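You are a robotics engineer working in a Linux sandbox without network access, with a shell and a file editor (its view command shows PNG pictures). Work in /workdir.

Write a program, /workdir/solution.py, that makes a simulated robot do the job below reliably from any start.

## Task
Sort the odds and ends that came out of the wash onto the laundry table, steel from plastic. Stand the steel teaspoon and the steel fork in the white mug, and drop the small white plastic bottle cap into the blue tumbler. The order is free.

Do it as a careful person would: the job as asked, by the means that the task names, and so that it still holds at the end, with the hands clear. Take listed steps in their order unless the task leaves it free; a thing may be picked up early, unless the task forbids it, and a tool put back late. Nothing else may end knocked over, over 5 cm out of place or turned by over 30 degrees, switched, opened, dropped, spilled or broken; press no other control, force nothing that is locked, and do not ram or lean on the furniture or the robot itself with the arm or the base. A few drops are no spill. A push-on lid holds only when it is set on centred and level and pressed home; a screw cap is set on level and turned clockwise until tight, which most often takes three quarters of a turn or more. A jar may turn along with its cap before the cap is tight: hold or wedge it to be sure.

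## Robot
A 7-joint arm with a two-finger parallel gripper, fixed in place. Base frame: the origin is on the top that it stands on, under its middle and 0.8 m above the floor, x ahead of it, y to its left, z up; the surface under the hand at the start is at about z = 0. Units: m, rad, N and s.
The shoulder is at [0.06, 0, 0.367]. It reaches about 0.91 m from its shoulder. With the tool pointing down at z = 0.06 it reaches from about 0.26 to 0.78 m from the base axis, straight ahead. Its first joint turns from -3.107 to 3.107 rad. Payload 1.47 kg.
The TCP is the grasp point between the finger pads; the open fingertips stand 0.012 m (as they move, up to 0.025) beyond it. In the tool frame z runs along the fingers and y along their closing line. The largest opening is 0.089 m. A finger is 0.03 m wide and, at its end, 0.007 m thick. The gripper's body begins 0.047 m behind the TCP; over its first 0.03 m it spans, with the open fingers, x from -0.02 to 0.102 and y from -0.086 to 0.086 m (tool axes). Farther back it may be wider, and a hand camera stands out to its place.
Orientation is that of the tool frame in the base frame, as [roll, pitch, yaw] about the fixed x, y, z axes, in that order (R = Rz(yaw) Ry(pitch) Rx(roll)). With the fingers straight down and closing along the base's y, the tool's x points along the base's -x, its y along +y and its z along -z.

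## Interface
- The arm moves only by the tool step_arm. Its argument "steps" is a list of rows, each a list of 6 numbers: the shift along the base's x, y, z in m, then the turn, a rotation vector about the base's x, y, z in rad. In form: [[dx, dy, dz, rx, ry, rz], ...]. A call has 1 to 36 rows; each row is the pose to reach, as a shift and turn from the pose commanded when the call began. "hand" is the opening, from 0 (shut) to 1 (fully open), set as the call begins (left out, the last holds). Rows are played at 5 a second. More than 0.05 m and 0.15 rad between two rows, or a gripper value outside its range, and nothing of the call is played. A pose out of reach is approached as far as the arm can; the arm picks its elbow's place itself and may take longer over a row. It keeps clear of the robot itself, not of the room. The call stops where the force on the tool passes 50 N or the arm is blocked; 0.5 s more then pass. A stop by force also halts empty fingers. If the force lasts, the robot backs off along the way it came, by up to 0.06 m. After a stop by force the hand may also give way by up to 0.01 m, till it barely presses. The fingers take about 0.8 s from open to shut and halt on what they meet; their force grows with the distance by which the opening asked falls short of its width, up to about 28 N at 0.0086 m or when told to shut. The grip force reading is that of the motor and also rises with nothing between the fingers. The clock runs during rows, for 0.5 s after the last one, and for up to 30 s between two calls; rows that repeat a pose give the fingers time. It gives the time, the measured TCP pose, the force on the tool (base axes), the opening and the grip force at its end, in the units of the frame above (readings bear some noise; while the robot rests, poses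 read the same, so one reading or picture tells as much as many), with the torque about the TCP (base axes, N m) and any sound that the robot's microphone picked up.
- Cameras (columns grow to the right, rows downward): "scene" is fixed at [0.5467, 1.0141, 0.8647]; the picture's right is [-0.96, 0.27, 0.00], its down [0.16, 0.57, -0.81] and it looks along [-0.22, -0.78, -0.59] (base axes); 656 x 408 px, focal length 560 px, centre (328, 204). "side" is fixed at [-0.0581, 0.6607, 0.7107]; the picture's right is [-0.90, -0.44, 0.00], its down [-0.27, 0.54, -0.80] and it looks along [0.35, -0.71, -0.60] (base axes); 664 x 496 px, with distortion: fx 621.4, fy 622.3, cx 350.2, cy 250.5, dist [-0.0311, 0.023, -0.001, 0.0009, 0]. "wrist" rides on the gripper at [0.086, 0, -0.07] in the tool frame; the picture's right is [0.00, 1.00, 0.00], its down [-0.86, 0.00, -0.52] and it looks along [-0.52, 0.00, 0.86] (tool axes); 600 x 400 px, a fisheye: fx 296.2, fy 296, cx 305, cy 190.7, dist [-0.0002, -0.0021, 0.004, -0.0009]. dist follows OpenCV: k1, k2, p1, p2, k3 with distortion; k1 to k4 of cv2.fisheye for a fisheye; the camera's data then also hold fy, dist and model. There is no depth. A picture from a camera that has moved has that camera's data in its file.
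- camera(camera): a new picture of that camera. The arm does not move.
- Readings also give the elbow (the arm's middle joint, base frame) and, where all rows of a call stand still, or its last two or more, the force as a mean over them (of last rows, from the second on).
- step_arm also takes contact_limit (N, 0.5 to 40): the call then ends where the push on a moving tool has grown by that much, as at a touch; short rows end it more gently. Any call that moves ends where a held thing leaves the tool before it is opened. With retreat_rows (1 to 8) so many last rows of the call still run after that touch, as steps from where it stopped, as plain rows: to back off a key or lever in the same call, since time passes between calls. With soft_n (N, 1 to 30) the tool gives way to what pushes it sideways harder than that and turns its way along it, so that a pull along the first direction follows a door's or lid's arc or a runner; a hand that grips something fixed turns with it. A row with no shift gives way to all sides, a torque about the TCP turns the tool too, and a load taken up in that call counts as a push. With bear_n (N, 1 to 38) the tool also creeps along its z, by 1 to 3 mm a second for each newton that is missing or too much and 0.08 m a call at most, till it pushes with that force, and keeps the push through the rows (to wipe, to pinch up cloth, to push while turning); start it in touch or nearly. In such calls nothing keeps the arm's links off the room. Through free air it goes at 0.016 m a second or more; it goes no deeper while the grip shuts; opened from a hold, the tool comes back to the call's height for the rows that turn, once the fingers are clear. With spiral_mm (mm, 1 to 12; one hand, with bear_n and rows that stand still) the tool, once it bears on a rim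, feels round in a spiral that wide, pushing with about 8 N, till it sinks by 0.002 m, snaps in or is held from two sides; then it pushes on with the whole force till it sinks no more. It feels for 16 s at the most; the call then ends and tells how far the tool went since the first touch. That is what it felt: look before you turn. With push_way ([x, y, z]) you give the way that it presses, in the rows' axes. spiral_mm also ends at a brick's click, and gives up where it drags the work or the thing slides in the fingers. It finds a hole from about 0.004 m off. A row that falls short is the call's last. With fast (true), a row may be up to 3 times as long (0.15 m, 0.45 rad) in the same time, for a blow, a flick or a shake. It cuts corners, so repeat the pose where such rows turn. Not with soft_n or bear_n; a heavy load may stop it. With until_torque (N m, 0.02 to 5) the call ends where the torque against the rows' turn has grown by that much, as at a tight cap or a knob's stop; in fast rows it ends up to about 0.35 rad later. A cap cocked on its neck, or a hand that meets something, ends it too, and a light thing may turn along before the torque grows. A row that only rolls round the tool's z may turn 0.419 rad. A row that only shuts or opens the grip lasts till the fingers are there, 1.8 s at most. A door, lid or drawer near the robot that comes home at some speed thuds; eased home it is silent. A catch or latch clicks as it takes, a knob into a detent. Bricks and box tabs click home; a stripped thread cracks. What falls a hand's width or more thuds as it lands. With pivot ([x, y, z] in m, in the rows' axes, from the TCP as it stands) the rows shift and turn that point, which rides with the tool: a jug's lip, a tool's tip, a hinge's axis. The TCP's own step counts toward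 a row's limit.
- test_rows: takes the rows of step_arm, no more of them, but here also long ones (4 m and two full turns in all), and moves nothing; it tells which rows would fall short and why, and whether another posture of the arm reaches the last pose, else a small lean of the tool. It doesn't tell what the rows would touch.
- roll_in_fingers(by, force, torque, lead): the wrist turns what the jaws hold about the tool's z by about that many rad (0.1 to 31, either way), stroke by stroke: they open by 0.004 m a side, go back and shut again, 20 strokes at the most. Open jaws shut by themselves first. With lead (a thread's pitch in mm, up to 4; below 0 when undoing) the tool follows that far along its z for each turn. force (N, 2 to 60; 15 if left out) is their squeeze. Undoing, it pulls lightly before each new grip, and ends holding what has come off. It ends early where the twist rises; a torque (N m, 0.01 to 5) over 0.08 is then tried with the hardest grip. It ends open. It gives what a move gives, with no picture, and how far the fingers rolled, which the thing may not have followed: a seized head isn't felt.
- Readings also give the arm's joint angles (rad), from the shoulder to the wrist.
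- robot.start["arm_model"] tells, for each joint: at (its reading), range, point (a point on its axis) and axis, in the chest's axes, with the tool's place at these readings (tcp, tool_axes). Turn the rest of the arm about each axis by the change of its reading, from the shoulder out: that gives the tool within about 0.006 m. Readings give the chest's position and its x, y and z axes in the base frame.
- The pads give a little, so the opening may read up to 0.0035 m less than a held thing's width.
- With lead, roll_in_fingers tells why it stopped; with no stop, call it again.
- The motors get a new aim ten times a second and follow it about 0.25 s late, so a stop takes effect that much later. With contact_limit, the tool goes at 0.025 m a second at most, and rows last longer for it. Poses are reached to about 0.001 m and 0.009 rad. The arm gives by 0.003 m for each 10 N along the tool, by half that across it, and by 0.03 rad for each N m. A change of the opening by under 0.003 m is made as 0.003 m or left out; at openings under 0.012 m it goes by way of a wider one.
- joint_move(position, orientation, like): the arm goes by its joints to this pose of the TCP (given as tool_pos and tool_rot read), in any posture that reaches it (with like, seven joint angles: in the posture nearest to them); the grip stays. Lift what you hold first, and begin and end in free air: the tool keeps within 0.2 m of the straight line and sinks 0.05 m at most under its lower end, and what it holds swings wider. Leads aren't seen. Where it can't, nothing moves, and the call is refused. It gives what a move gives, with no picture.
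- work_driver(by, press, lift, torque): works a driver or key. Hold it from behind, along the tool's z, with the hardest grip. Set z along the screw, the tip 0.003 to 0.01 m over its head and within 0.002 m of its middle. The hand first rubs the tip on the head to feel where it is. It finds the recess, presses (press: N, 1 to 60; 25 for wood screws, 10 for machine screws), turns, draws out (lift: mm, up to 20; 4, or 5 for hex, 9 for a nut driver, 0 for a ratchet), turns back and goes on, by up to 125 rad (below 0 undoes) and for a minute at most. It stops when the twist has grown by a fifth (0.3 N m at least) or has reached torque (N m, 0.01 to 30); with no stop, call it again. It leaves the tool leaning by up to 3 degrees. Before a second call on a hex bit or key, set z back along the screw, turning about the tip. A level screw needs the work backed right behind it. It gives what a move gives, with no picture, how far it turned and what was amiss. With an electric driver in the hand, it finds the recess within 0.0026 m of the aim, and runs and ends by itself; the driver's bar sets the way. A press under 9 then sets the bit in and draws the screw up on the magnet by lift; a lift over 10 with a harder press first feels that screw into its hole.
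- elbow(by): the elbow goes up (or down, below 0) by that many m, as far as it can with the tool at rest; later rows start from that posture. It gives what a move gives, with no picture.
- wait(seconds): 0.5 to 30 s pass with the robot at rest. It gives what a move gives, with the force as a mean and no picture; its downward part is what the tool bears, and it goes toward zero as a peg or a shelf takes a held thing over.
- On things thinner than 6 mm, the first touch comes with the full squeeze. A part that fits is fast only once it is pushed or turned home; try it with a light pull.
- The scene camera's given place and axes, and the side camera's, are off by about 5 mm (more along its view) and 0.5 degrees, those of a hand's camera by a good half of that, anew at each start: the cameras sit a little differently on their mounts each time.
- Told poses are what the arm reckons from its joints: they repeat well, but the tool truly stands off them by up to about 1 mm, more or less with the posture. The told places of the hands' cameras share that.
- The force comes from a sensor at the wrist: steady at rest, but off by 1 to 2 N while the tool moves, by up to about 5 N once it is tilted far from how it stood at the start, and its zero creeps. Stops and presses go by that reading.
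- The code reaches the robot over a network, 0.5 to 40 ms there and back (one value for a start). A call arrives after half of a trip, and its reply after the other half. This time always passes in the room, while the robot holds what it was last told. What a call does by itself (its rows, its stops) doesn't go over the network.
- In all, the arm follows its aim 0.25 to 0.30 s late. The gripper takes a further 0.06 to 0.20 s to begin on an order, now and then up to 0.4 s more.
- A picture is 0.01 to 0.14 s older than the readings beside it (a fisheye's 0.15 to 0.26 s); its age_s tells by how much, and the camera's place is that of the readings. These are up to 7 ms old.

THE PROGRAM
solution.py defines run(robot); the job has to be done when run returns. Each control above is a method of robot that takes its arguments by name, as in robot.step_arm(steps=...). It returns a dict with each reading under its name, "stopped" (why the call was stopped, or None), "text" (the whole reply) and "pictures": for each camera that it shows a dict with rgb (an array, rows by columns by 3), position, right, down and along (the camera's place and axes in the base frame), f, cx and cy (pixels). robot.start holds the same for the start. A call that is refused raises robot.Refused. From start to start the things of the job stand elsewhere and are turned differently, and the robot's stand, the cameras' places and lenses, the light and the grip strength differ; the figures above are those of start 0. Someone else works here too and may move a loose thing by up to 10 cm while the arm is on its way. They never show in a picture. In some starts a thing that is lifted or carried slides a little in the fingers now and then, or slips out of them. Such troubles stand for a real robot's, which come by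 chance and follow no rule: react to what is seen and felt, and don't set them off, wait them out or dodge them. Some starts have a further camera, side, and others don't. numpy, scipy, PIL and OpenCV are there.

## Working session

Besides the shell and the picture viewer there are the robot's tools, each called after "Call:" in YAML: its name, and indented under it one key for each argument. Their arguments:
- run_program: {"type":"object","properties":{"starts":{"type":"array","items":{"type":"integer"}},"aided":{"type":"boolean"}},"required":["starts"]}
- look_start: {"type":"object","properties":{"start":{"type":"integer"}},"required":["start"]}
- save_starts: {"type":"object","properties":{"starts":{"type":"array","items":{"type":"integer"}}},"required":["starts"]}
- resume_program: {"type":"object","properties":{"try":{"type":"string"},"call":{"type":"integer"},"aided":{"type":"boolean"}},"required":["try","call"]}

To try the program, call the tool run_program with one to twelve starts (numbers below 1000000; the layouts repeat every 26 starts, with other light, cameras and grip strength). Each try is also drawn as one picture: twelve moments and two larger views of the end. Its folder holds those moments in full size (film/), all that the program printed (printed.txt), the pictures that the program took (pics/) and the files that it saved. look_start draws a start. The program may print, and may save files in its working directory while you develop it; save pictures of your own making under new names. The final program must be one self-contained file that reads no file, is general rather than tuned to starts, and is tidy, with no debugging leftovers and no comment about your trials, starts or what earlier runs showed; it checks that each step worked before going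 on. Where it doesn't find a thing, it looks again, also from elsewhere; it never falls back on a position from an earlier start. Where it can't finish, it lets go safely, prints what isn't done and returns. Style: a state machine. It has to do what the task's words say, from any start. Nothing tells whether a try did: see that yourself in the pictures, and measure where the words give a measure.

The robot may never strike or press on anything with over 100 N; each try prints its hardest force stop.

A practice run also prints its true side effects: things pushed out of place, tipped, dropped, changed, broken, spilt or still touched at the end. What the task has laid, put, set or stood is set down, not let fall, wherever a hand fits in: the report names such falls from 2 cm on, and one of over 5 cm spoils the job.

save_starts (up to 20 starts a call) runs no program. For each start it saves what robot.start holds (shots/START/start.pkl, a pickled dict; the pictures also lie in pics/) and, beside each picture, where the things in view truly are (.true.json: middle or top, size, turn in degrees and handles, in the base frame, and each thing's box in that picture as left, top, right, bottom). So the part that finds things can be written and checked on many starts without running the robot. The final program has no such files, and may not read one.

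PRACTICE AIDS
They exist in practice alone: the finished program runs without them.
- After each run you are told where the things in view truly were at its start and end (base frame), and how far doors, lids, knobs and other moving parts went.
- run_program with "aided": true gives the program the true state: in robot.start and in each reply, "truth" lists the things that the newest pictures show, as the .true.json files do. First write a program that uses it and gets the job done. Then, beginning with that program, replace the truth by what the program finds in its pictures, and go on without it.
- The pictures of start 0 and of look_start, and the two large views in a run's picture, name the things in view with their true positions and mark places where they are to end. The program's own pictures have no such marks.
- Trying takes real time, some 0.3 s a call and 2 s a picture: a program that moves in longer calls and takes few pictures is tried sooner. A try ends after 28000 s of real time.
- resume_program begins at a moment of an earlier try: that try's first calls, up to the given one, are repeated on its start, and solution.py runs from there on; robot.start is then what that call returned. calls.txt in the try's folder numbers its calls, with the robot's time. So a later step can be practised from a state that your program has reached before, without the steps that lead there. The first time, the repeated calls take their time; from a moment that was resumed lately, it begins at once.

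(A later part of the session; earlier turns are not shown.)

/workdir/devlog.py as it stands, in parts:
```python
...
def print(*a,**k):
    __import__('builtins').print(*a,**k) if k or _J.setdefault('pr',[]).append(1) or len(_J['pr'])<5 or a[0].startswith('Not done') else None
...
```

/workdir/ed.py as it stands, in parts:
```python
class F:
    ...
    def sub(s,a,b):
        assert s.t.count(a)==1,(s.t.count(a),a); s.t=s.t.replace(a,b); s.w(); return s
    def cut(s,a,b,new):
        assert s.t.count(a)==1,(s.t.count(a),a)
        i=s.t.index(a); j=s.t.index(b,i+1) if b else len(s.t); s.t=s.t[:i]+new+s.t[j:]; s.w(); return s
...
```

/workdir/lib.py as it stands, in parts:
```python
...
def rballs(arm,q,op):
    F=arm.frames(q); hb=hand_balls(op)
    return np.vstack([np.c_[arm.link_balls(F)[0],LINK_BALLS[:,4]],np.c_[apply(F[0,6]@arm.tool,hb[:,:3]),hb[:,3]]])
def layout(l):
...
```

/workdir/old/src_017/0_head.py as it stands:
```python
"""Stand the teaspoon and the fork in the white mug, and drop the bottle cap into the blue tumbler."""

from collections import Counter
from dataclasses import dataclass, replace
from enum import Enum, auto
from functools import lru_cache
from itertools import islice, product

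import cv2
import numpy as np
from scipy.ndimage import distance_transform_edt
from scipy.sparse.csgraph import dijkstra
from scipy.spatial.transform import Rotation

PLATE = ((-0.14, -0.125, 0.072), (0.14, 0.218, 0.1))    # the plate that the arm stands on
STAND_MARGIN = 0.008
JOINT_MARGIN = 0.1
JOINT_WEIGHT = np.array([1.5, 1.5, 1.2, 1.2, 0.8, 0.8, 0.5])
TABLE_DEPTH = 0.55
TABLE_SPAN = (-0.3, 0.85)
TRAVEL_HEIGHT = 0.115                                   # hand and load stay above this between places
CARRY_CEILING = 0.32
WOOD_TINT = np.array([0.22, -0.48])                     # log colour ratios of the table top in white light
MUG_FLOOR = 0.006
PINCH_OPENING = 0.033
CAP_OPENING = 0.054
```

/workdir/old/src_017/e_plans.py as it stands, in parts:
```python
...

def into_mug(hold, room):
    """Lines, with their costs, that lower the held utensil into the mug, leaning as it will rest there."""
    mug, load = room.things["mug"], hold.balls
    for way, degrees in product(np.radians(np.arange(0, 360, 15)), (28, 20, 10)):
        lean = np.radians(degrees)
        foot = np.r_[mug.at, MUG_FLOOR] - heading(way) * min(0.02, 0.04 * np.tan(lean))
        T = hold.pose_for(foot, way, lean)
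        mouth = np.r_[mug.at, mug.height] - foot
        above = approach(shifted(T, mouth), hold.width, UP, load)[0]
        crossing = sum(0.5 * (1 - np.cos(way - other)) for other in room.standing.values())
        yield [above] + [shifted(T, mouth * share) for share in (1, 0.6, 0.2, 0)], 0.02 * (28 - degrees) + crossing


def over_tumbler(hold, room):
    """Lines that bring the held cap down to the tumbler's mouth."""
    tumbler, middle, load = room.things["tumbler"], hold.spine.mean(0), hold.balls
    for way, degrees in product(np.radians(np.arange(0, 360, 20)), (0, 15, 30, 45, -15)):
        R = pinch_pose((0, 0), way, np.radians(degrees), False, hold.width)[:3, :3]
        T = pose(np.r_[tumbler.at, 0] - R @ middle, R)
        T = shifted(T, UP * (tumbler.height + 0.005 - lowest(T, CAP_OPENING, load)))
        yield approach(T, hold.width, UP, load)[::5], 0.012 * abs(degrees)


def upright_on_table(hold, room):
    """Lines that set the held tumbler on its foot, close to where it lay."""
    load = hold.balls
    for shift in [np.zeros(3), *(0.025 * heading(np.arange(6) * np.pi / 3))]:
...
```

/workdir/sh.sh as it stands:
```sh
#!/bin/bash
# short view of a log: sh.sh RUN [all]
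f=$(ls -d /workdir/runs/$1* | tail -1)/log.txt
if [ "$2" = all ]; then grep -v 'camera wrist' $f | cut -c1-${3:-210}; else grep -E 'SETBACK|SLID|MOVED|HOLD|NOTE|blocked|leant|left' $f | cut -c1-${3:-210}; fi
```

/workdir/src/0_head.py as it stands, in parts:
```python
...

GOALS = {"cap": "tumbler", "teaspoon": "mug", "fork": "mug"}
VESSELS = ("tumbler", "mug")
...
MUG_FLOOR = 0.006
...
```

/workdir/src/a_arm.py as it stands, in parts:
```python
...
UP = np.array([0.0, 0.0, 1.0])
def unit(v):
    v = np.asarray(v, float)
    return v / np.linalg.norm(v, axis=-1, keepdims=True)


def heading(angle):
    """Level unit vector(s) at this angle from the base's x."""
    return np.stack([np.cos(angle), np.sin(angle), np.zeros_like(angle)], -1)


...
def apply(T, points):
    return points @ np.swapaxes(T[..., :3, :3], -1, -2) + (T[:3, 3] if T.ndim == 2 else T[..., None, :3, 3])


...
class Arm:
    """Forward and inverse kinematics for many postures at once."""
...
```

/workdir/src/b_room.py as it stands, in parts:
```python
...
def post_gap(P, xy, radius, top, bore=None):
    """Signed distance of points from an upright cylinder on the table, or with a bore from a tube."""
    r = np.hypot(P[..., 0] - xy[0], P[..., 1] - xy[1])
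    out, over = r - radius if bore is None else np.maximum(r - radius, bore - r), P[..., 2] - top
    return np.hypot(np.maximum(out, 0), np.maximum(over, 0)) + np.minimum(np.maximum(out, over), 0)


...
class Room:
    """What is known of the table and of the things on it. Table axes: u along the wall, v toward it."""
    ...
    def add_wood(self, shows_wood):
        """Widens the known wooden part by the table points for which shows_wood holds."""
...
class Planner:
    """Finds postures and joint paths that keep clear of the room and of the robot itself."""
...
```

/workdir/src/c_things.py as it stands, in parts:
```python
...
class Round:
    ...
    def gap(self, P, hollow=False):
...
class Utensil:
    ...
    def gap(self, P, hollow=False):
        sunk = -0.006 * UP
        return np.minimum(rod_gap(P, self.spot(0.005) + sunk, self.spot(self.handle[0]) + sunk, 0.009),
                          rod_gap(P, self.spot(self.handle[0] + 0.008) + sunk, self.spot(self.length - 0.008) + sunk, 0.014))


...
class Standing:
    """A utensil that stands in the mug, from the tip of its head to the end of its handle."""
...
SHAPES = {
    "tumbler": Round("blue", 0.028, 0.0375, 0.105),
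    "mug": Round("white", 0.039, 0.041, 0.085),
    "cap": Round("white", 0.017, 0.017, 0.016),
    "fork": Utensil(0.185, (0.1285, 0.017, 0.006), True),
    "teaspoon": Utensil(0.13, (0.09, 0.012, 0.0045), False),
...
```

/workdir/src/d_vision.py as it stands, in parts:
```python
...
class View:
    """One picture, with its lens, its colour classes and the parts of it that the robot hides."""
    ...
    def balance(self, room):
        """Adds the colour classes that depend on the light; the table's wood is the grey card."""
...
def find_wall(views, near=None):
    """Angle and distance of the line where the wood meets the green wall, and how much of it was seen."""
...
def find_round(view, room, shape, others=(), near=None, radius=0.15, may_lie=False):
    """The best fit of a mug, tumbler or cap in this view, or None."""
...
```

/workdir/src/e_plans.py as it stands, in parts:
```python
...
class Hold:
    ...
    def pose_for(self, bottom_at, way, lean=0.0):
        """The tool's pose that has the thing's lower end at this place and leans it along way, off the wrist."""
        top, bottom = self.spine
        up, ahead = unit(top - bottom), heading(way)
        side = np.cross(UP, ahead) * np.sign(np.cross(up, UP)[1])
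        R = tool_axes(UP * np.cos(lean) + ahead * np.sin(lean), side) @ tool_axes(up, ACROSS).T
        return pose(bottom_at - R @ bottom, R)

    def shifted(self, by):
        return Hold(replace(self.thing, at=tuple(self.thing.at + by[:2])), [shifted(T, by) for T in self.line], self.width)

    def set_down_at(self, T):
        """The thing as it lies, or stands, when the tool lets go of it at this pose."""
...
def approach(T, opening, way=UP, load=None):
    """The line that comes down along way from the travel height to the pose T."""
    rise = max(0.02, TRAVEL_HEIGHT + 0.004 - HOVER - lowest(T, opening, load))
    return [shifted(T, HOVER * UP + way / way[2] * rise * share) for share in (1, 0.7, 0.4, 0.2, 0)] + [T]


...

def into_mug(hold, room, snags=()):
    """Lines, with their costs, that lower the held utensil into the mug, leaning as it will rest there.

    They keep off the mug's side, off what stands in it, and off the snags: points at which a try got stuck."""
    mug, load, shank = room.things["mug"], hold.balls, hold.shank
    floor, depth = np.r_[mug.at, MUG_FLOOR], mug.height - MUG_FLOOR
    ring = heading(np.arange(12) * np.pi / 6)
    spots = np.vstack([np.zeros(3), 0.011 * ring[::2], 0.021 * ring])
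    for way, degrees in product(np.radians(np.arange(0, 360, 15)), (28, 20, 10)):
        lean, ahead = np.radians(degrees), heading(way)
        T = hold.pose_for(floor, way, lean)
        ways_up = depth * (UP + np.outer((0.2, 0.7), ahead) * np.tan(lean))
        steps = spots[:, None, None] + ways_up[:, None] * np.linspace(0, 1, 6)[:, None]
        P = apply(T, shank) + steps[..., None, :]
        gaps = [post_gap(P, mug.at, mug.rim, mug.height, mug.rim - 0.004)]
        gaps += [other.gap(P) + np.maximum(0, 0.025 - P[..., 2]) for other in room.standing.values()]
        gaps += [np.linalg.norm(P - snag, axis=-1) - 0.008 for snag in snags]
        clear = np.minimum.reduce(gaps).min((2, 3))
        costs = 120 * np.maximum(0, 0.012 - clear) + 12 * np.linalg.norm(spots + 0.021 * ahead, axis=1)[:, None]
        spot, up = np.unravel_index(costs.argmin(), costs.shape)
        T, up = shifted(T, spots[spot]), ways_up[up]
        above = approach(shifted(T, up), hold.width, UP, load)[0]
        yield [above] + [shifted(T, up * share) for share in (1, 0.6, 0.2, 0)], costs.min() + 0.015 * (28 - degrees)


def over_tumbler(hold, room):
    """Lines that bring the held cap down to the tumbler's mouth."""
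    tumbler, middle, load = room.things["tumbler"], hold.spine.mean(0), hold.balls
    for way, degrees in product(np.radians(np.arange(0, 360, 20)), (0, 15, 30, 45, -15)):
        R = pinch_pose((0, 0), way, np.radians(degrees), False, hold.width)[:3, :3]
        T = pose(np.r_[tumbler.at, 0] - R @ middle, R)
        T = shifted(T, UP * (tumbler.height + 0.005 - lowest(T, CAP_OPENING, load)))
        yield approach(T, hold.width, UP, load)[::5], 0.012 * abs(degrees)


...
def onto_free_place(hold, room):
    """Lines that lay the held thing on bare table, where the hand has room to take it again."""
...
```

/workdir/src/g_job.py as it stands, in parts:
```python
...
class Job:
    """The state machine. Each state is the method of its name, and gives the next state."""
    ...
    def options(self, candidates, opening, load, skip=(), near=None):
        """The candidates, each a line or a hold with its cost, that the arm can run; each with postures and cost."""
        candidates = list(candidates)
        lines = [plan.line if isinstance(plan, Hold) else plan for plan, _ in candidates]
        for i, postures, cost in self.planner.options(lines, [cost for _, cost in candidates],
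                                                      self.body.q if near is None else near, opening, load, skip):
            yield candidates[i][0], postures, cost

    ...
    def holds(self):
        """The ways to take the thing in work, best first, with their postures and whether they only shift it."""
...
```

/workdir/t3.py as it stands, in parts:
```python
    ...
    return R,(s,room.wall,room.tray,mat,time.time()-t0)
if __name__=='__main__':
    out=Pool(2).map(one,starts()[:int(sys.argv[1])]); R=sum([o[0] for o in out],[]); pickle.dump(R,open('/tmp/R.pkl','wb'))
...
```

```bash
cd /workdir; ./sh.sh 021_start1 all 200 | grep -v -E 'OBS|ROUTE|camera' | sed -E 's/ m=\[[^]]*\]//; s/ +/ /g' | cut -c1-150 | grep -E -A1 'STATE (carry|deliver|verify)|MOVED|NOTE|HOLD|SLID|thud' | head -70
```

```text
 HOLD pitch 0A w=0.0120 shift=False spine=[ 0.023 0. 0.0228 -0.107 0. 0.0228]
STATE grasp teaspoon [66s]
--
 29 step_arm 0.3707865168539326 cl= t=52.1 p=[ 0.3726 -0.1008 0.1426] f=[0.2 0.4 0.1] w=0.0326 g=0.1 off=[ 22.2 1.6 117.7] SLID
STATE choose teaspoon [86s]
--
 HOLD pitch 0A w=0.0120 shift=False spine=[ 0.023 0. 0.0228 -0.107 0. 0.0228]
STATE grasp teaspoon [114s]
--
STATE carry teaspoon [133s]
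 50 joint_move cl= t=85.2 p=[ 0.3885 -0.108 0.1579] f=[-0.1 0.5 -0.1] w=0.0099 g=28.0 dq=0.03 off=[-1.5 0.1 -0. ]
--
STATE deliver teaspoon [151s]
 61 step_arm cl=3.5 t=97.5 p=[ 0.5392 -0.0179 0.1293] f=[0. 0.3 0.2] w=0.0099 g=27.9 off=[-1.3 0.5 -0.6]
--
 63 step_arm 0.3707865168539326 cl= t=101.7 p=[ 0.5394 -0.018 0.1144] f=[0.1 0.2 0.1] w=0.0326 g=0.0 off=[-5.9 3.7 10.6] SLID
 65 step_arm cl= t=105.4 p=[ 0.5389 -0.023 0.2284] f=[ 0.1 0.2 -0.1] w=0.0326 g=0.0 
STATE verify teaspoon [167s]
 66 joint_move cl= t=106.8 p=[0.5321 0.0235 0.2361] f=[-0.3 0.2 0.2] w=0.0326 g=0.0 dq=0.01 
 NOTE standing 0.69 lean 35 true lean 37 z 0.058 d=[-0.6456 -5.4249 1.4951]
STATE choose teaspoon [171s]
--
 HOLD pitch 20A w=0.0170 shift=False spine=[ 0.02 -0. 0.0209 -0.1539 0. 0.0842]
STATE grasp fork [192s]
--
 87 step_arm 0.3707865168539326 cl= t=140.8 p=[0.271 0.0255 0.2453] f=[ 0. 0.4 -0.3] w=0.0326 g=0.0 off=[ 86.7 -6.7 199.1] SLID
STATE choose fork [222s]
--
 HOLD pitch 20A w=0.0170 shift=False spine=[ 0.0256 0. 0.0188 -0.1483 0. 0.0821]
STATE grasp fork [265s]
--
STATE carry fork [295s]
 111 joint_move cl= t=183.4 p=[ 0.3093 -0.0409 0.1564] f=[ 0.1 0.6 -0.1] w=0.0139 g=27.6 dq=0.01 off=[-3.4 0.8 1.2]
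 112 joint_move cl= t=184.6 p=[ 0.4003 -0.0516 0.2398] f=[-0.1 0.6 -0.2] w=0.0139 g=27.6 dq=0.02 off=[-3.5 1.2 1.8] SLID
 113 joint_move cl= t=185.8 p=[ 0.445 -0.0321 0.2562] f=[-0.2 0.6 -0.4] w=0.0139 g=28.0 dq=0.01 off=[-3.7 0.8 1.1]
--
STATE deliver fork [326s]
 124 step_arm cl=3.5 t=197.9 p=[ 0.553 -0.0255 0.1904] f=[-0.2 0.5 0. ] w=0.0139 g=27.7 off=[-2.6 0.8 1.6]
--
 126 step_arm 0.3707865168539326 cl= t=201.9 p=[ 0.5526 -0.0243 0.1771] f=[0. 0.3 0.2] w=0.0326 g=0.1 off=[-0.6 1.5 6.5] SLID
 128 step_arm cl= t=205.4 p=[ 0.5552 -0.0264 0.2894] f=[-0.1 0.4 0.1] w=0.0326 g=0.0 
STATE verify fork [349s]
 129 joint_move cl= t=206.8 p=[0.5936 0.0739 0.279 ] f=[0.1 0.4 0.3] w=0.0326 g=0.0 dq=0.03 
--
 NOTE standing 0.56 lean 35 true lean 13 z 0.095 d=[-11.1212 -2.3254 -13.6692]
STATE choose fork [360s]
```

View /workdir/runs/021_start1/film.png

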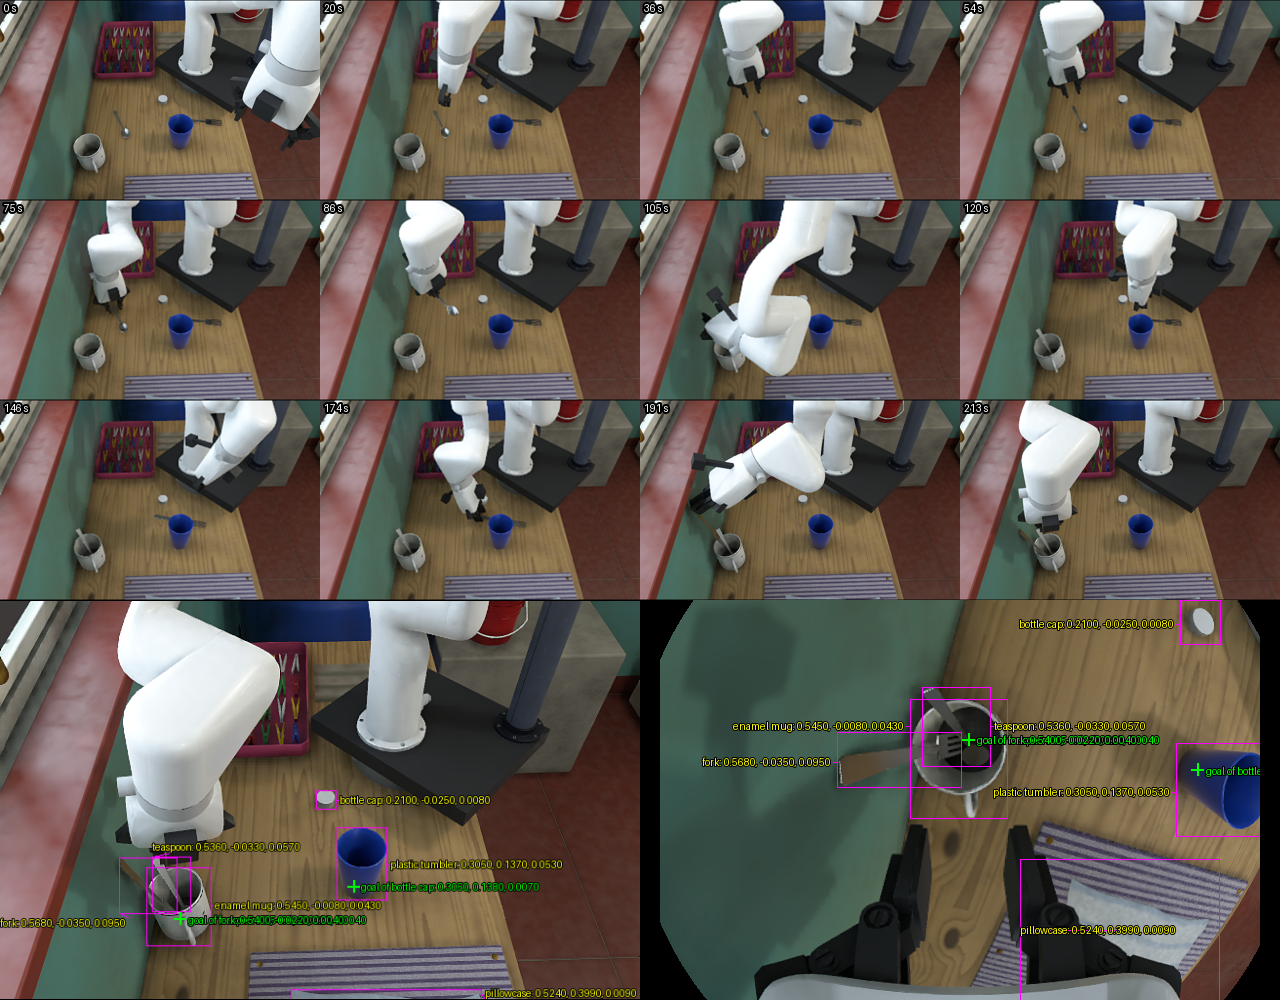

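```bash
cd /workdir; printf 'def run(robot):\n    robot.wait(seconds=1)\n' > solution.py; sed -n '62,68p;104,110p' runs/019_start5/calls.txt | cut -c1-160; wc -l runs/019_start5/calls.txt
```

```text
62 99.2 s step_arm
63 102.0 s step_arm
64 103.3 s joint_move
65 104.7 s joint_move
66 106.2 s joint_move
67 108.0 s joint_move
68 109.7 s joint_move
104 164.8 s step_arm
105 168.4 s step_arm
106 169.6 s step_arm
107 170.6 s wait
108 173.3 s step_arm
109 175.2 s joint_move
110 177.0 s joint_move
254 runs/019_start5/calls.txt
```

Call:
resume_program:
  try: "019_start5"
  call: 110

```text
start 5: the program ran to its end; ended at 179 s after 1 calls; force stops 0; side effects: none; picture: runs/022_start5/film.png
truly, at the start (base frame, m): teaspoon middle [0.107, -0.213, 0.002], turned -143.0 degrees; mug top [0.281, -0.376, 0.004], turned 96.0 degrees; fork middle [0.324, -0.213, 0.002], turned -125.0 degrees; bottle cap middle [0.229, -0.242, 0.008], turned 134.0 degrees; plastic tumbler middle [0.244, -0.003, 0.053], turned -97.0 degrees; laundry window casement middle [0.083, -0.549, 0.692], turned to 0.0 degrees (shut 0.0, open 70.0); peg jaw middle [-0.046, -0.35, 0.009], turned to -0.0 degrees (shut 0.0, open 18.0); clothes peg middle [-0.046, -0.372, 0.009], turned -3.0 degrees; clothes peg middle [-0.046, -0.341, 0.009], turned 4.0 degrees; peg jaw middle [-0.046, -0.381, 0.009], turned to -0.0 degrees (shut 0.0, open 18.0); clothes peg middle [-0.046, -0.32, 0.009], turned -176.0 degrees; peg jaw middle [-0.046, -0.404, 0.009], turned to -0.0 degrees (shut 0.0, open 18.0); peg jaw middle [-0.046, -0.311, 0.009], turned to -0.0 degrees (shut 0.0, open 18.0); clothes peg middle [-0.046, -0.413, 0.009], turned -177.0 degrees; peg jaw middle [-0.046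, -0.288, 0.009], turned to -0.0 degrees (shut 0.0, open 18.0); clothes peg middle [-0.046, -0.279, 0.009], turned 3.0 degrees
truly, at the end (base frame, m): teaspoon middle [0.281, -0.389, 0.058], turned 90.0 degrees; mug top [0.281, -0.376, 0.004], turned 96.0 degrees; fork middle [0.324, -0.213, 0.002], turned -125.0 degrees; bottle cap middle [0.244, 0.0, 0.012], turned -137.0 degrees; plastic tumbler middle [0.243, -0.004, 0.053], turned -97.0 degrees; enamel mug middle [0.28, -0.362, 0.043], turned 96.0 degrees; clothes peg middle [-0.046, -0.32, 0.009], turned -176.0 degrees; peg jaw middle [-0.046, -0.35, 0.009], turned to -0.0 degrees (shut 0.0, open 18.0); clothes peg middle [-0.046, -0.341, 0.009], turned 4.0 degrees; peg jaw middle [-0.046, -0.311, 0.009], turned to -0.0 degrees (shut 0.0, open 18.0); peg jaw middle [-0.046, -0.288, 0.009], turned to -0.0 degrees (shut 0.0, open 18.0); clothes peg middle [-0.046, -0.372, 0.009], turned -3.0 degrees; clothes peg middle [-0.046, -0.279, 0.009], turned 3.0 degrees; peg jaw middle [-0.046, -0.381, 0.009], turned to -0.0 degrees (shut 0.0, open 18.0); peg jaw middle [-0.046, -0.257, 0.009], turned to -0.0 degrees (shut 0.0, open 18.0); peg jaw middle [-0.046, -0.404, 0.009], turned to -0.0 degrees (shut 0.0, open 18.0)
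truly, parts that move: laundry window casement turns from 0 (shut) to 70 (open) degrees: 0 at the start, 0 to 0 on the way, 0 at the end; peg jaw turns from 0 (shut) to 18 (open) degrees: -0 at the start, -0 to -0 on the way, -0 at the end; peg jaw turns from 0 (shut) to 18 (open) degrees: -0 at the start, -0 to -0 on the way, -0 at the end; peg jaw turns from 0 (shut) to 18 (open) degrees: -0 at the start, -0 to -0 on the way, -0 at the end; peg jaw turns from 0 (shut) to 18 (open) degrees: -0 at the start, -0 to -0 on the way, -0 at the end; peg jaw turns from 0 (shut) to 18 (open) degrees: -0 at the start, -0 to -0 on the way, -0 at the end; peg jaw turns from 0 (shut) to 18 (open) degrees: -0 at the start, -0 to -0 on the way, -0 at the end; peg jaw turns from 0 (shut) to 18 (open) degrees: -0 at the start, -0 to -0 on the way, -0 at the end
```

Call:
resume_program:
  try: "019_start5"
  call: 239

```text
start 5: the program ran to its end; ended at 361 s after 1 calls; force stops 0; side effects: fork was dropped, not set down; teaspoon was dropped, not set down; picture: runs/023_start5/film.png
truly, at the start (base frame, m): teaspoon middle [0.107, -0.213, 0.002], turned -143.0 degrees; mug top [0.281, -0.376, 0.004], turned 96.0 degrees; fork middle [0.324, -0.213, 0.002], turned -125.0 degrees; bottle cap middle [0.229, -0.242, 0.008], turned 134.0 degrees; plastic tumbler middle [0.244, -0.003, 0.053], turned -97.0 degrees; laundry window casement middle [0.083, -0.549, 0.692], turned to 0.0 degrees (shut 0.0, open 70.0); peg jaw middle [-0.046, -0.35, 0.009], turned to -0.0 degrees (shut 0.0, open 18.0); clothes peg middle [-0.046, -0.372, 0.009], turned -3.0 degrees; clothes peg middle [-0.046, -0.341, 0.009], turned 4.0 degrees; peg jaw middle [-0.046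, -0.381, 0.009], turned to -0.0 degrees (shut 0.0, open 18.0); clothes peg middle [-0.046, -0.32, 0.009], turned -176.0 degrees; peg jaw middle [-0.046, -0.404, 0.009], turned to -0.0 degrees (shut 0.0, open 18.0); peg jaw middle [-0.046, -0.311, 0.009], turned to -0.0 degrees (shut 0.0, open 18.0); clothes peg middle [-0.046, -0.413, 0.009], turned -177.0 degrees; peg jaw middle [-0.046, -0.288, 0.009], turned to -0.0 degrees (shut 0.0, open 18.0); clothes peg middle [-0.046, -0.279, 0.009], turned 3.0 degrees
truly, at the end (base frame, m): teaspoon middle [0.247, -0.385, 0.057], turned 113.0 degrees; fork middle [0.371, -0.412, 0.002], turned -10.0 degrees; plastic tumbler middle [0.243, -0.004, 0.053], turned -97.0 degrees; enamel mug middle [0.236, -0.362, 0.043], turned 114.0 degrees; clothes peg middle [-0.046, -0.413, 0.009], turned -177.0 degrees; peg jaw middle [-0.046, -0.404, 0.009], turned to -0.0 degrees (shut 0.0, open 18.0); peg jaw middle [-0.046, -0.381, 0.009], turned to -0.0 degrees (shut 0.0, open 18.0); clothes peg middle [-0.046, -0.372, 0.009], turned -3.0 degrees; peg jaw middle [-0.046, -0.35, 0.009], turned to -0.0 degrees (shut 0.0, open 18.0); clothes peg middle [-0.046, -0.341, 0.009], turned 4.0 degrees; clothes peg middle [-0.046, -0.32, 0.009], turned -176.0 degrees; peg jaw middle [-0.046, -0.311, 0.009], turned to -0.0 degrees (shut 0.0, open 18.0); peg jaw middle [-0.046, -0.288, 0.009], turned to -0.0 degrees (shut 0.0, open 18.0); clothes peg middle [-0.046, -0.279, 0.009], turned 3.0 degrees; peg jaw middle [-0.046, -0.257, 0.009], turned to -0.0 degrees (shut 0.0, open 18.0); clothes peg middle [-0.046, -0.248, 0.009], turned 3.0 degrees
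truly, parts that move: laundry window casement turns from 0 (shut) to 70 (open) degrees: 0 at the start, 0 to 0 on the way, 0 at the end; peg jaw turns from 0 (shut) to 18 (open) degrees: -0 at the start, -0 to -0 on the way, -0 at the end; peg jaw turns from 0 (shut) to 18 (open) degrees: -0 at the start, -0 to -0 on the way, -0 at the end; peg jaw turns from 0 (shut) to 18 (open) degrees: -0 at the start, -0 to -0 on the way, -0 at the end; peg jaw turns from 0 (shut) to 18 (open) degrees: -0 at the start, -0 to -0 on the way, -0 at the end; peg jaw turns from 0 (shut) to 18 (open) degrees: -0 at the start, -0 to -0 on the way, -0 at the end; peg jaw turns from 0 (shut) to 18 (open) degrees: -0 at the start, -0 to -0 on the way, -0 at the end; peg jaw turns from 0 (shut) to 18 (open) degrees: -0 at the start, -0 to -0 on the way, -0 at the end
```

Call:
resume_program:
  try: "019_start5"
  call: 244

```text
start 5: the program ran to its end; ended at 375 s after 1 calls; force stops 0; side effects: fork was dropped, not set down; teaspoon was dropped, not set down; picture: runs/024_start5/film.png
truly, at the start (base frame, m): teaspoon middle [0.107, -0.213, 0.002], turned -143.0 degrees; mug top [0.281, -0.376, 0.004], turned 96.0 degrees; fork middle [0.324, -0.213, 0.002], turned -125.0 degrees; bottle cap middle [0.229, -0.242, 0.008], turned 134.0 degrees; plastic tumbler middle [0.244, -0.003, 0.053], turned -97.0 degrees; laundry window casement middle [0.083, -0.549, 0.692], turned to 0.0 degrees (shut 0.0, open 70.0); peg jaw middle [-0.046, -0.35, 0.009], turned to -0.0 degrees (shut 0.0, open 18.0); clothes peg middle [-0.046, -0.372, 0.009], turned -3.0 degrees; clothes peg middle [-0.046, -0.341, 0.009], turned 4.0 degrees; peg jaw middle [-0.046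, -0.381, 0.009], turned to -0.0 degrees (shut 0.0, open 18.0); clothes peg middle [-0.046, -0.32, 0.009], turned -176.0 degrees; peg jaw middle [-0.046, -0.404, 0.009], turned to -0.0 degrees (shut 0.0, open 18.0); peg jaw middle [-0.046, -0.311, 0.009], turned to -0.0 degrees (shut 0.0, open 18.0); clothes peg middle [-0.046, -0.413, 0.009], turned -177.0 degrees; peg jaw middle [-0.046, -0.288, 0.009], turned to -0.0 degrees (shut 0.0, open 18.0); clothes peg middle [-0.046, -0.279, 0.009], turned 3.0 degrees
truly, at the end (base frame, m): teaspoon middle [0.247, -0.385, 0.057], turned 113.0 degrees; fork middle [0.371, -0.412, 0.002], turned -10.0 degrees; plastic tumbler middle [0.243, -0.004, 0.053], turned -97.0 degrees; enamel mug middle [0.236, -0.362, 0.043], turned 114.0 degrees; clothes peg middle [-0.046, -0.413, 0.009], turned -177.0 degrees; peg jaw middle [-0.046, -0.381, 0.009], turned to -0.0 degrees (shut 0.0, open 18.0); peg jaw middle [-0.046, -0.404, 0.009], turned to -0.0 degrees (shut 0.0, open 18.0); clothes peg middle [-0.046, -0.372, 0.009], turned -3.0 degrees; peg jaw middle [-0.046, -0.35, 0.009], turned to -0.0 degrees (shut 0.0, open 18.0); clothes peg middle [-0.046, -0.341, 0.009], turned 4.0 degrees; clothes peg middle [-0.046, -0.32, 0.009], turned -176.0 degrees; peg jaw middle [-0.046, -0.311, 0.009], turned to -0.0 degrees (shut 0.0, open 18.0); peg jaw middle [-0.046, -0.288, 0.009], turned to -0.0 degrees (shut 0.0, open 18.0); clothes peg middle [-0.046, -0.279, 0.009], turned 3.0 degrees; peg jaw middle [-0.046, -0.257, 0.009], turned to -0.0 degrees (shut 0.0, open 18.0); clothes peg middle [-0.046, -0.248, 0.009], turned 3.0 degrees
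truly, parts that move: laundry window casement turns from 0 (shut) to 70 (open) degrees: 0 at the start, 0 to 0 on the way, 0 at the end; peg jaw turns from 0 (shut) to 18 (open) degrees: -0 at the start, -0 to -0 on the way, -0 at the end; peg jaw turns from 0 (shut) to 18 (open) degrees: -0 at the start, -0 to -0 on the way, -0 at the end; peg jaw turns from 0 (shut) to 18 (open) degrees: -0 at the start, -0 to -0 on the way, -0 at the end; peg jaw turns from 0 (shut) to 18 (open) degrees: -0 at the start, -0 to -0 on the way, -0 at the end; peg jaw turns from 0 (shut) to 18 (open) degrees: -0 at the start, -0 to -0 on the way, -0 at the end; peg jaw turns from 0 (shut) to 18 (open) degrees: -0 at the start, -0 to -0 on the way, -0 at the end
```

```bash
cd /workdir; cat lib.py; ./sh.sh 020_start12 all 200 | sed -n '/STATE deliver teaspoon/,$p' | grep -E 'NOTE|MOVED|TOUCH|HOLD|SETBACK' | sed -E 's/ m=\[[^]]*\]//; s/ +/ /g' | cut -c1-150; grep -h 'NOTE standing' runs/020*/log.txt | cut -c1-100
```

```text
import glob as _g
for _f in sorted(_g.glob('/workdir/src/*.py')): exec(compile(open(_f).read(),_f,'exec'))
from dev import load,starts,save,tile,pic
np.set_printoptions(precision=3,suppress=True,linewidth=200)
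NAMES={'tumbler':'plastic tumbler','mug':'enamel mug','cap':'bottle cap','fork':'fork','teaspoon':'teaspoon'}
def rballs(arm,q,op):
    F=arm.frames(q); hb=hand_balls(op)
    return np.vstack([np.c_[arm.link_balls(F)[0],LINK_BALLS[:,4]],np.c_[apply(F[0,6]@arm.tool,hb[:,:3]),hb[:,3]]])
def layout(l):
    T={}
    for s in starts():
        if s%26==l: T.update(load(s)[1])
    out={}
    for n,t in NAMES.items():
        if t in T:
            c=T[t]['centre']; yaw=np.radians(T[t]['yaw'])
            if n=='mug': c=np.array(c)-0.0147*heading(yaw); out[n]=replace(SHAPES[n],at=tuple(c[:2]),ears=(yaw-0.26,yaw,yaw+0.26))
            elif n in('fork','teaspoon'): out[n]=replace(SHAPES[n],at=tuple(c[:2]),yaw=yaw)
            else: out[n]=replace(SHAPES[n],at=tuple(c[:2]),lying=(np.radians(94) if c[2]<0.05 and n=='tumbler' else None))
    if 'mug' not in out and 'mug' in T:
        yaw=np.radians(T['mug']['yaw']); out['mug']=replace(SHAPES['mug'],at=tuple(T['mug']['top'][:2]),ears=(yaw-0.26,yaw,yaw+0.26))
    return out
import pickle
def look(fn):
    d=pickle.load(open(fn,'rb')); r=d['room']; room=Room(r['angle'],r['wall']); room.tray=None if r['tray'] is None else np.array(r['tray'])
    room.things={n:replace(SHAPES[n],**{k:v for k,v in t.items() if hasattr(SHAPES[n],k)}) for n,t in r['things'].items()}
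    v=View(d['picture'],d['balls'])
    if 'offset' in d:
        room.standing={n:Standing(*x) for n,x in r['standing'].items()}; room.wood=r['wood']; room.wood_depth=r['wood_depth']
        if v.fisheye: v.remount(d['offset'])
    return v.balance(room),room,d
def looks(run): return sorted(_g.glob(f'/workdir/runs/{run}*/look_*.pkl'))
 106 step_arm cl=2.5 t=173.4 p=[ 0.141 -0.3425 0.1179] f=[0.6 0.4 0.3] w=0.01 g=28.0 TOUCH off=[ 1.3 -0.4 0.1]
 NOTE standing 0.73 lean 35 true lean 34 z 0.059 d=[ 1.8579 -0.9958 0.1691]
 HOLD pitch 0A w=0.0170 shift=False spine=[ 0.018 -0. 0.0228 -0.167 0. 0.0228]
 MOVED teaspoon [0.18, -0.344, 0.059] -> [0.197, -0.345, 0.066] 172.0 70
 MOVED mug [0.151, -0.337, 0.043] -> [0.157, -0.337, 0.043] 157.0 0
 147 step_arm cl=3.5 t=237.6 p=[ 0.1456 -0.3416 0.2076] f=[ 0.2 -0.1 -0.2] w=0.014 g=27.7 TOUCH off=[-1.3 0.1 -1.2]
SETBACK fork deliver it got stuck on its way into the mug
 156 step_arm cl=3.5 t=248.1 p=[ 0.1456 -0.3415 0.2069] f=[-0.1 0. 1.3] w=0.014 g=28.4 TOUCH off=[-1.6 0.1 -1.1]
SETBACK fork deliver it got stuck on its way into the mug
 165 step_arm cl=3.5 t=258.6 p=[ 0.1453 -0.342 0.2067] f=[0.2 0.2 0.4] w=0.014 g=28.2 TOUCH off=[-1.5 0.5 -1.6]
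SETBACK fork deliver it got stuck on its way into the mug
 176 step_arm cl=2.5 t=278.7 p=[ 0.3829 -0.0188 0.0258] f=[0.1 0. 0.2] w=0.014 g=27.8 TOUCH off=[-1. 0.3 -1.6]
 HOLD pitch 0A w=0.0170 shift=False spine=[ 0.018 0. 0.0228 -0.167 0. 0.0228]
 219 step_arm cl=2.5 t=345.1 p=[ 0.1491 -0.3417 0.1708] f=[0.1 0. 0.3] w=0.014 g=27.8 TOUCH off=[-0.9 -0.5 0.6]
 NOTE standing 0.82 lean 34 true lean 36 z 0.08 d=[-4.2463 -1.9572 3.0869]
   NOTE standing 0.79 lean 31 true lean 39 z 0.077 d=[ 5.372 -4.223  8.674]
   NOTE standing 0.55 lean 30 true lean -35 z 0.06 d=[20.2145 -2.6325  2.2573]
   NOTE standing 0.71 lean 34 true lean 34 z 0.059 d=[ 1.5439 -2.2471  0.8932]
   NOTE standing 0.86 lean 36 true lean 37 z 0.079 d=[-0.7269  0.1179  1.9861]
   NOTE standing 0.73 lean 35 true lean 34 z 0.059 d=[ 1.8579 -0.9958  0.1691]
   NOTE standing 0.82 lean 34 true lean 36 z 0.08 d=[-4.2463 -1.9572  3.0869]
   NOTE standing 0.72 lean 24 true lean 33 z 0.06 d=[-0.694  -9.8198  5.1482]
   NOTE standing 0.75 lean 36 true lean 37 z 0.079 d=[-1.0876 -4.802   1.9861]
   NOTE standing 0.83 lean 35 true lean 33 z 0.06 d=[-0.3563  0.3776 -0.9466]
   NOTE standing 0.78 lean 29 true lean 38 z 0.078 d=[ 4.3218 -1.1762  8.6574]
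   NOTE standing 0.73 lean 34 true lean 24 z 0.064 d=[ 0.2294  4.9454 -3.9893]
   NOTE standing 0.28 lean 35 true lean 0 z 0.093 d=[-10.3181   9.8777 -11.3296]
   NOTE standing 0.28 lean 35 true lean 0 z 0.093 d=[-22.0102  -0.5547 -11.6908]
   NOTE standing 0.29 lean 35 true lean 0 z 0.093 d=[-21.5328  -0.8038 -11.6908]
   NOTE standing 0.29 lean 34 true lean 0 z 0.093 d=[ -5.3212   8.445  -10.3244]
   NOTE standing 0.29 lean 35 true lean 0 z 0.093 d=[ -5.9107   9.0883 -10.8456]
   NOTE standing 0.29 lean 34 true lean 0 z 0.093 d=[ -5.3083   8.4624 -10.3244]
   NOTE standing 0.28 lean 35 true lean 0 z 0.093 d=[-22.6949   7.8664 -11.3459]
   NOTE standing 0.18 lean 35 true lean 0 z 0.093 d=[-64.7688  38.8413 -11.3903]
   NOTE standing 0.16 lean 36 true lean 0 z 0.093 d=[-71.6304  30.7631 -11.8138]
   NOTE standing 0.74 lean 36 true lean 39 z 0.056 d=[ 2.4217 -3.8709  2.715 ]
   NOTE standing 0.66 lean 36 true lean 27 z 0.088 d=[ 1.1662  4.5122 -6.9825]
```

```bash
cd /workdir; cat t5.py | head -30; cat dev.py | head -30; cat ed.py; grep -h 'OBS' runs/020_start12/log.txt | tail -1 | sed 's/.*wall/wall/';  grep -h 'OBS' runs/020_start9/log.txt | tail -1 | sed 's/.*wall/wall/'; ls *.pkl *.json *.npy 2>/dev/null
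```

```text
from lib import *
import pickle,time,sys
from multiprocessing import Pool
def setup(l):
    st,_=load(l); arm=Arm(st); b=rballs(arm,st['joint angles'],0.089)
    V={n:View(p,b) for n,p in st['pictures'].items()}; room=Room(*find_wall(V.values())[:2])
    for v in V.values(): v.balance(room)
    lo,hi=find_patch(V.values(),room,'pink',0.035); room.tray=(np.array(lo)+(0,0.008,0),np.array(hi)-(0.018,0,0)); room.things=layout(l)
    if 'mug' not in room.things: room.things['mug']=find_round(V['side'],room,SHAPES['mug'])
    return st,arm,room,Planner(arm,room)
def desc(T): return 't%d'%np.degrees(np.arccos(-T[2,2]))
def opts(pl,cands,q,op,load=None,skip=()):
    cands=list(cands)
    if not cands: return
    X,C=zip(*cands); L=[x.line if isinstance(x,Hold) else x for x in X]
    for i,p in pl.options(L,C,q,op,load,skip): yield X[i],p,C[i]
def one(l):
    st,arm,room,pl=setup(l); out=f'{l}:'; q0=np.array([room.angle+0.9,0,0,2.3,0,0.8,0]); th=room.things; t0=time.time()
    if th['tumbler'].lying is not None:
        h,p,c=next(opts(pl,lying_holds(room,'tumbler'),q0,0.089,skip=('tumbler',)))
        L,_,_=next(opts(pl,upright_on_table(h,room),q0,0.089,h.balls,('tumbler',)))
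        out+=f' right {desc(h.line[-1])} {desc(L[-1])}'; th['tumbler']=replace(th['tumbler'],lying=None)
    o=next(opts(pl,cap_holds(room,'cap'),q0,CAP_OPENING,skip=('cap',)),None)
    if o:
        h=o[0]; th.pop('cap'); o2=next(opts(pl,over_tumbler(h,room),q0,0.046,h.balls,('in tumbler',)),None)
        out+=f' cap {desc(h.line[-1])}/'+(f'{desc(o2[0][-1])}' if o2 else 'NONE')
    else: out+=' cap NONE'
    def hd(h,u):
        T=h.line[-1]; a=heading(h.thing.yaw)
        return f'p{np.degrees(np.arcsin(T[:3,2]@a)):.0f}{"B" if T[:3,0]@a>0 else "A"} k{np.degrees(h.thing.yaw-u.yaw):.0f} w={h.width*1000:.1f}'
import json,pickle,glob,os,numpy as np
def starts(): return sorted(int(d) for d in os.listdir('/workdir/shots'))
def load(s):
    st=pickle.load(open(f'/workdir/shots/{s}/start.pkl','rb'))
    th={}
    for f in glob.glob(f'/workdir/shots/{s}/pics/*.true.json'):
        for t in json.load(open(f))['things']:
            th[t['name']]=t
    return st,th
import cv2
def project(c,P):
    d=np.asarray(P,float)-c['position']
    x,y,z=d@c['right'],d@c['down'],d@c['along']
    k=c.get('dist',np.zeros(5))
    if c.get('model')=='fisheye':
        r=np.hypot(x,y)+1e-12; t=np.arctan2(r,z); t2=t*t
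        s=t*(1+t2*(k[0]+t2*(k[1]+t2*(k[2]+t2*k[3]))))/r
        a,b=x*s,y*s
    else:
        z=np.maximum(z,1e-3); a,b=x/z,y/z; r2=a*a+b*b
        g=1+r2*(k[0]+r2*(k[1]+r2*k[4]))
        a,b=a*g+2*k[2]*a*b+k[3]*(r2+2*a*a),b*g+k[2]*(r2+2*b*b)+2*k[3]*a*b
    return np.stack([c['cx']+c['f']*a,c['cy']+c.get('fy',c['f'])*b],-1)
def ortho(c,x0,x1,y0,y1,res,z=0):
    xs=np.arange(x1,x0,-res); ys=np.arange(y1,y0,-res)
    X,Y=np.meshgrid(xs,ys,indexing='ij')
    uv=project(c,np.stack([X,Y,X*0+z],-1)).astype(np.float32)
    return cv2.remap(c['rgb'],uv[...,0],uv[...,1],cv2.INTER_LINEAR)
def grid(im,x1,y1,res,step=0.05):
    im=np.ascontiguousarray(im)
class F:
    def __init__(s,p): s.p='/workdir/src/'+p; s.t=open(s.p).read()
    def sub(s,a,b):
        assert s.t.count(a)==1,(s.t.count(a),a); s.t=s.t.replace(a,b); s.w(); return s
    def cut(s,a,b,new):
        assert s.t.count(a)==1,(s.t.count(a),a)
        i=s.t.index(a); j=s.t.index(b,i+1) if b else len(s.t); s.t=s.t[:i]+new+s.t[j:]; s.w(); return s
    def w(s): open(s.p,'w').write(s.t)
wall 0.446 -90.0 tray 0.012 0.194
wall 0.444 -90.2 tray 0.013 0.193
walls.pkl
```

```bash
cd /workdir; cp -r src old/src_020; cat > p1.py <<'EOF'
from ed import F
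F('0_head.py').sub('GOALS = {"cap": "tumbler", "teaspoon": "mug", "fork": "mug"}','GOALS = {"cap": "tumbler", "fork": "mug", "teaspoon": "mug"}')
F('e_plans.py').cut('def into_mug(','def over_tumbler','''def into_mug(hold, room):
    """Lines, with their costs, that lower the held utensil into the mug, leaning as it will rest there.

    They keep off the mug's side and off what stands in it. The tip enters on the wrist's side, since a utensil that
    gives in the fingers swings away from there."""
    mug, load, shank = room.things["mug"], hold.balls, hold.shank
    floor, depth = np.r_[mug.at, MUG_FLOOR], mug.height - MUG_FLOOR
    ring = heading(np.arange(12) * np.pi / 6)
    spots = np.vstack([np.zeros(3), 0.011 * ring[::2], 0.021 * ring])
    for way, degrees in product(np.radians(np.arange(0, 360, 15)), (28, 20, 10)):
        lean, ahead = np.radians(degrees), heading(way)
        T = hold.pose_for(floor, way, lean)
        ways_up = depth * (UP + np.outer((0, 0.5), ahead) * np.tan(lean))
        steps = spots[:, None, None] + ways_up[:, None] * np.linspace(0, 1, 8)[:, None]
        P = apply(T, shank) + steps[..., None, :]
        gaps = [post_gap(P, mug.at, mug.rim, mug.height, mug.rim - 0.004)]
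        gaps += [other.gap(P) + np.maximum(0, 0.02 - P[..., 2]) for other in room.standing.values()]
        costs = sum(np.interp(gap.min((2, 3)), (-0.02, 0, 0.01), (7, 1, 0)) for gap in gaps)
        costs = costs + 15 * np.linalg.norm(steps[:, :, -1, :2] + 0.021 * ahead[:2], axis=-1)
        spot, up = np.unravel_index(costs.argmin(), costs.shape)
        T, up = shifted(T, spots[spot]), ways_up[up]
        above = approach(shifted(T, up), hold.width, UP, load)[0]
        yield [above] + [shifted(T, up * share) for share in (1, 0.6, 0.2, 0)], costs.min() + 0.015 * (28 - degrees)


''')
EOF
python p1.py; cat > t16.py <<'EOF'
from lib import *
import time,sys
from multiprocessing import Pool
def setup(l):
    st,_=load(l); arm=Arm(st); b=rballs(arm,st['joint angles'],0.089)
    V={n:View(p,b) for n,p in st['pictures'].items()}; room=Room(*find_wall(V.values())[:2])
    for v in V.values(): v.balance(room)
    room.tray=np.array([(-0.35,room.wall-0.252,-1),(0.012,room.wall,0.039)]); room.things=layout(l)
    if 'mug' not in room.things: room.things['mug']=find_round(V['side'],room,SHAPES['mug'])
    room.things['tumbler']=replace(room.things['tumbler'],lying=None); room.things.pop('cap',0)
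    room.add_wood(lambda P:(P@room.axes[0])<0.43)
    job=Job.__new__(Job); job.room=room; job.planner=Planner(arm,room); job.holding=False; job.tries=Counter()
    job.body=type('B',(),dict(q=np.array([room.angle+0.9,0,0,2.3,0,0.8,0])))
    return job
def hd(h):
    T=h.line[-1]; a=heading(h.thing.yaw); return f'{np.degrees(np.arcsin(T[:3,2]@a)):.0f}{"B" if T[:3,0]@a>0 else "A"}'
def one(a):
    l,order=a; job=setup(l); room=job.room; out=f'{l:2d} {order[0][0]}:'; t0=time.time()
    for name in order:
        job.name=name
        for k in range(3):
            job.tries[name]+=1
            o=next(job.holds(),None)
            if o is None: out+=f' {name[0]} NONE'; break
            h,p,sh=o; th=room.things.pop(name)
            if sh:
                o=next(job.options(onto_free_place(h,room),job.opening,h.balls,(),p[0]),None)
                if o is None: out+=' NOPLACE'; break
                room.things[name]=h.set_down_at(o[0][-1]); out+=' shift'; continue
            L,p2,c=next(job.options(into_mug(h,room),job.opening,h.balls,('in mug',),p[0]))
            top,bot=apply(L[-1],h.spine); d=unit(top-bot); ah=unit(d*(1,1,0)); mug=room.things['mug']
            P=apply(np.array([shifted(L[-1],(L[1]-L[-1])[:3,3]*s) for s in np.linspace(0,1,12)]),h.shank)
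            cl=[(o.gap(P)+np.maximum(0,0.02-P[...,2])).min()*1000 for o in room.standing.values()]
            ent=(apply(L[1],h.spine)[1][:2]-mug.at)@ah[:2]
            out+=f' | {name[0]} {hd(h):4s} way {np.degrees(np.arctan2(d[1],d[0])-room.angle+np.pi)%360-180:4.0f} lean {np.degrees(np.arccos(d[2])):.0f} ent {ent*1000:3.0f} c={c:.1f} dq={np.linalg.norm(p2[0]-p[0]):.1f}'+''.join(f' clear {x:.0f}' for x in cl)
            off=bot[:2]-mug.at; side=off-(off@ah[:2])*ah[:2]; foot=np.r_[mug.at+side-ah[:2]*0.024,MUG_FLOOR]
            room.standing[name]=Standing(foot,foot+SHAPES[name].length*(UP*np.cos(0.62)+ah*np.sin(0.62)))
            break
    return out+f' [{time.time()-t0:.0f}s]'
if __name__=='__main__':
    order={'f':('fork','teaspoon'),'t':('teaspoon','fork')}[sys.argv[1]]
    with Pool(2) as p:
        for r in p.imap(one,[(l,order) for l in (list(map(int,sys.argv[2:])) or range(26))]): print(r,flush=True)
EOF
OMP_NUM_THREADS=1 timeout 570 python t16.py f
```

```text
 0 f: | f 0A   way   45 lean 28 ent -21 c=0.9 dq=2.0 shift | t 0B   way  -45 lean 10 ent -21 c=2.1 dq=2.7 clear 1 [6s]
 1 f: | f 30A  way  -14 lean 10 ent -21 c=1.2 dq=2.4 | t 0B   way   75 lean 10 ent -21 c=2.9 dq=2.9 clear 1 [3s]
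 2 f: | f 30A  way  105 lean 28 ent -21 c=0.9 dq=1.8 | t 0B   way   -0 lean 10 ent -20 c=2.7 dq=3.6 clear 1 [5s]
 3 f: | f 0A   way  -30 lean 20 ent -21 c=1.2 dq=2.8 | t 0B   way   75 lean 10 ent -20 c=2.9 dq=2.4 clear 1 [3s]
 4 f: shift | f 0A   way   45 lean 20 ent -21 c=0.8 dq=1.8 | t 10B  way  -45 lean 10 ent -21 c=2.6 dq=4.3 clear 1 [5s]
 5 f: | f 0A   way    0 lean 20 ent -21 c=1.0 dq=2.4 | t -10A way  -75 lean 10 ent  18 c=3.0 dq=3.8 clear 5 [3s]
 6 f: | f 0A   way    0 lean 20 ent -21 c=0.9 dq=2.1 | t 0B   way   75 lean 10 ent  18 c=3.0 dq=3.5 clear 5 [4s]
 7 f: shift | f 0A   way   45 lean 28 ent -21 c=1.0 dq=2.2 shift | t 0B   way  -45 lean 10 ent -21 c=2.3 dq=3.5 clear 1 [9s]
 8 f: | f 10A  way   14 lean 20 ent -21 c=1.1 dq=2.7 | t 0B   way  -76 lean 10 ent -21 c=2.4 dq=4.0 clear 1 [4s]
 9 f: | f 10B  way   60 lean 20 ent -21 c=0.9 dq=1.9 | t 20A  way  -30 lean 10 ent -21 c=2.1 dq=2.7 clear 1 [5s]
10 f: | f 0B   way  -30 lean 20 ent -21 c=0.8 dq=1.9 shift | t 10A  way   60 lean 20 ent -21 c=3.2 dq=1.8 clear -3 [7s]
11 f: | f 30A  way  -45 lean 20 ent -21 c=0.9 dq=2.4 shift | t 0B   way  -90 lean 10 ent  15 c=3.2 dq=2.9 clear 1 [8s]
12 f: | f 20A  way  -61 lean 20 ent -21 c=1.1 dq=2.8 shift | t 0B   way   59 lean 10 ent -18 c=3.1 dq=2.5 clear 0 [8s]
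13 f: | f 10A  way   45 lean 28 ent -21 c=0.8 dq=1.4 | t -10B way  -45 lean 10 ent -21 c=2.1 dq=2.4 clear 1 [5s]
14 f: | f 0B   way    0 lean 20 ent -21 c=1.0 dq=2.4 | t 20A  way   90 lean 10 ent -21 c=2.3 dq=2.4 clear 1 [6s]
15 f: | f 0A   way  -15 lean 20 ent -21 c=0.9 dq=2.1 shift | t 0B   way   75 lean 10 ent -21 c=2.3 dq=2.8 clear 1 [7s]
16 f: | f -10A way   30 lean 28 ent -21 c=1.2 dq=2.7 | t 0A   way  -60 lean 10 ent -21 c=2.4 dq=3.5 clear 1 [6s]
17 f: | f 10A  way   15 lean 20 ent -21 c=0.9 dq=2.1 shift | t 0B   way  -60 lean 10 ent  18 c=2.7 dq=2.9 clear 6 [7s]
18 f: | f 0B   way   15 lean 20 ent -21 c=1.7 dq=3.0 | t 0B   way  -60 lean 10 ent  18 c=2.5 dq=2.0 clear 5 [3s]
19 f: | f 0A   way   46 lean 28 ent -21 c=0.7 dq=1.3 | t 0A   way  -44 lean 10 ent -21 c=2.2 dq=3.0 clear 1 [5s]
20 f: | f 0A   way   60 lean 28 ent -21 c=0.8 dq=1.5 | t 10B  way  -45 lean 10 ent -20 c=2.8 dq=4.4 clear 1 [4s]
21 f: | f 40B  way   30 lean 20 ent -21 c=0.8 dq=1.5 | t 0B   way  -30 lean 10 ent  16 c=3.0 dq=2.8 clear 4 [4s]
22 f: | f 10A  way   45 lean 20 ent -21 c=0.7 dq=1.6 | t -10B way  -45 lean 10 ent -21 c=2.2 dq=2.8 clear 1 [4s]
23 f: | f 0A   way  -31 lean 10 ent -21 c=1.1 dq=2.5 shift | t 0B   way   74 lean 10 ent -20 c=2.7 dq=2.7 clear 1 [6s]
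24 f: | f 10B  way  -75 lean 20 ent -21 c=1.1 dq=3.4 | t 20A  way  -90 lean 10 ent  -5 c=3.6 dq=3.0 clear 0 [6s]
25 f: | f -10B way  -16 lean 20 ent -21 c=1.2 dq=3.4 | t 30A  way -106 lean 10 ent -21 c=2.6 dq=3.5 clear 1 [6s]
```

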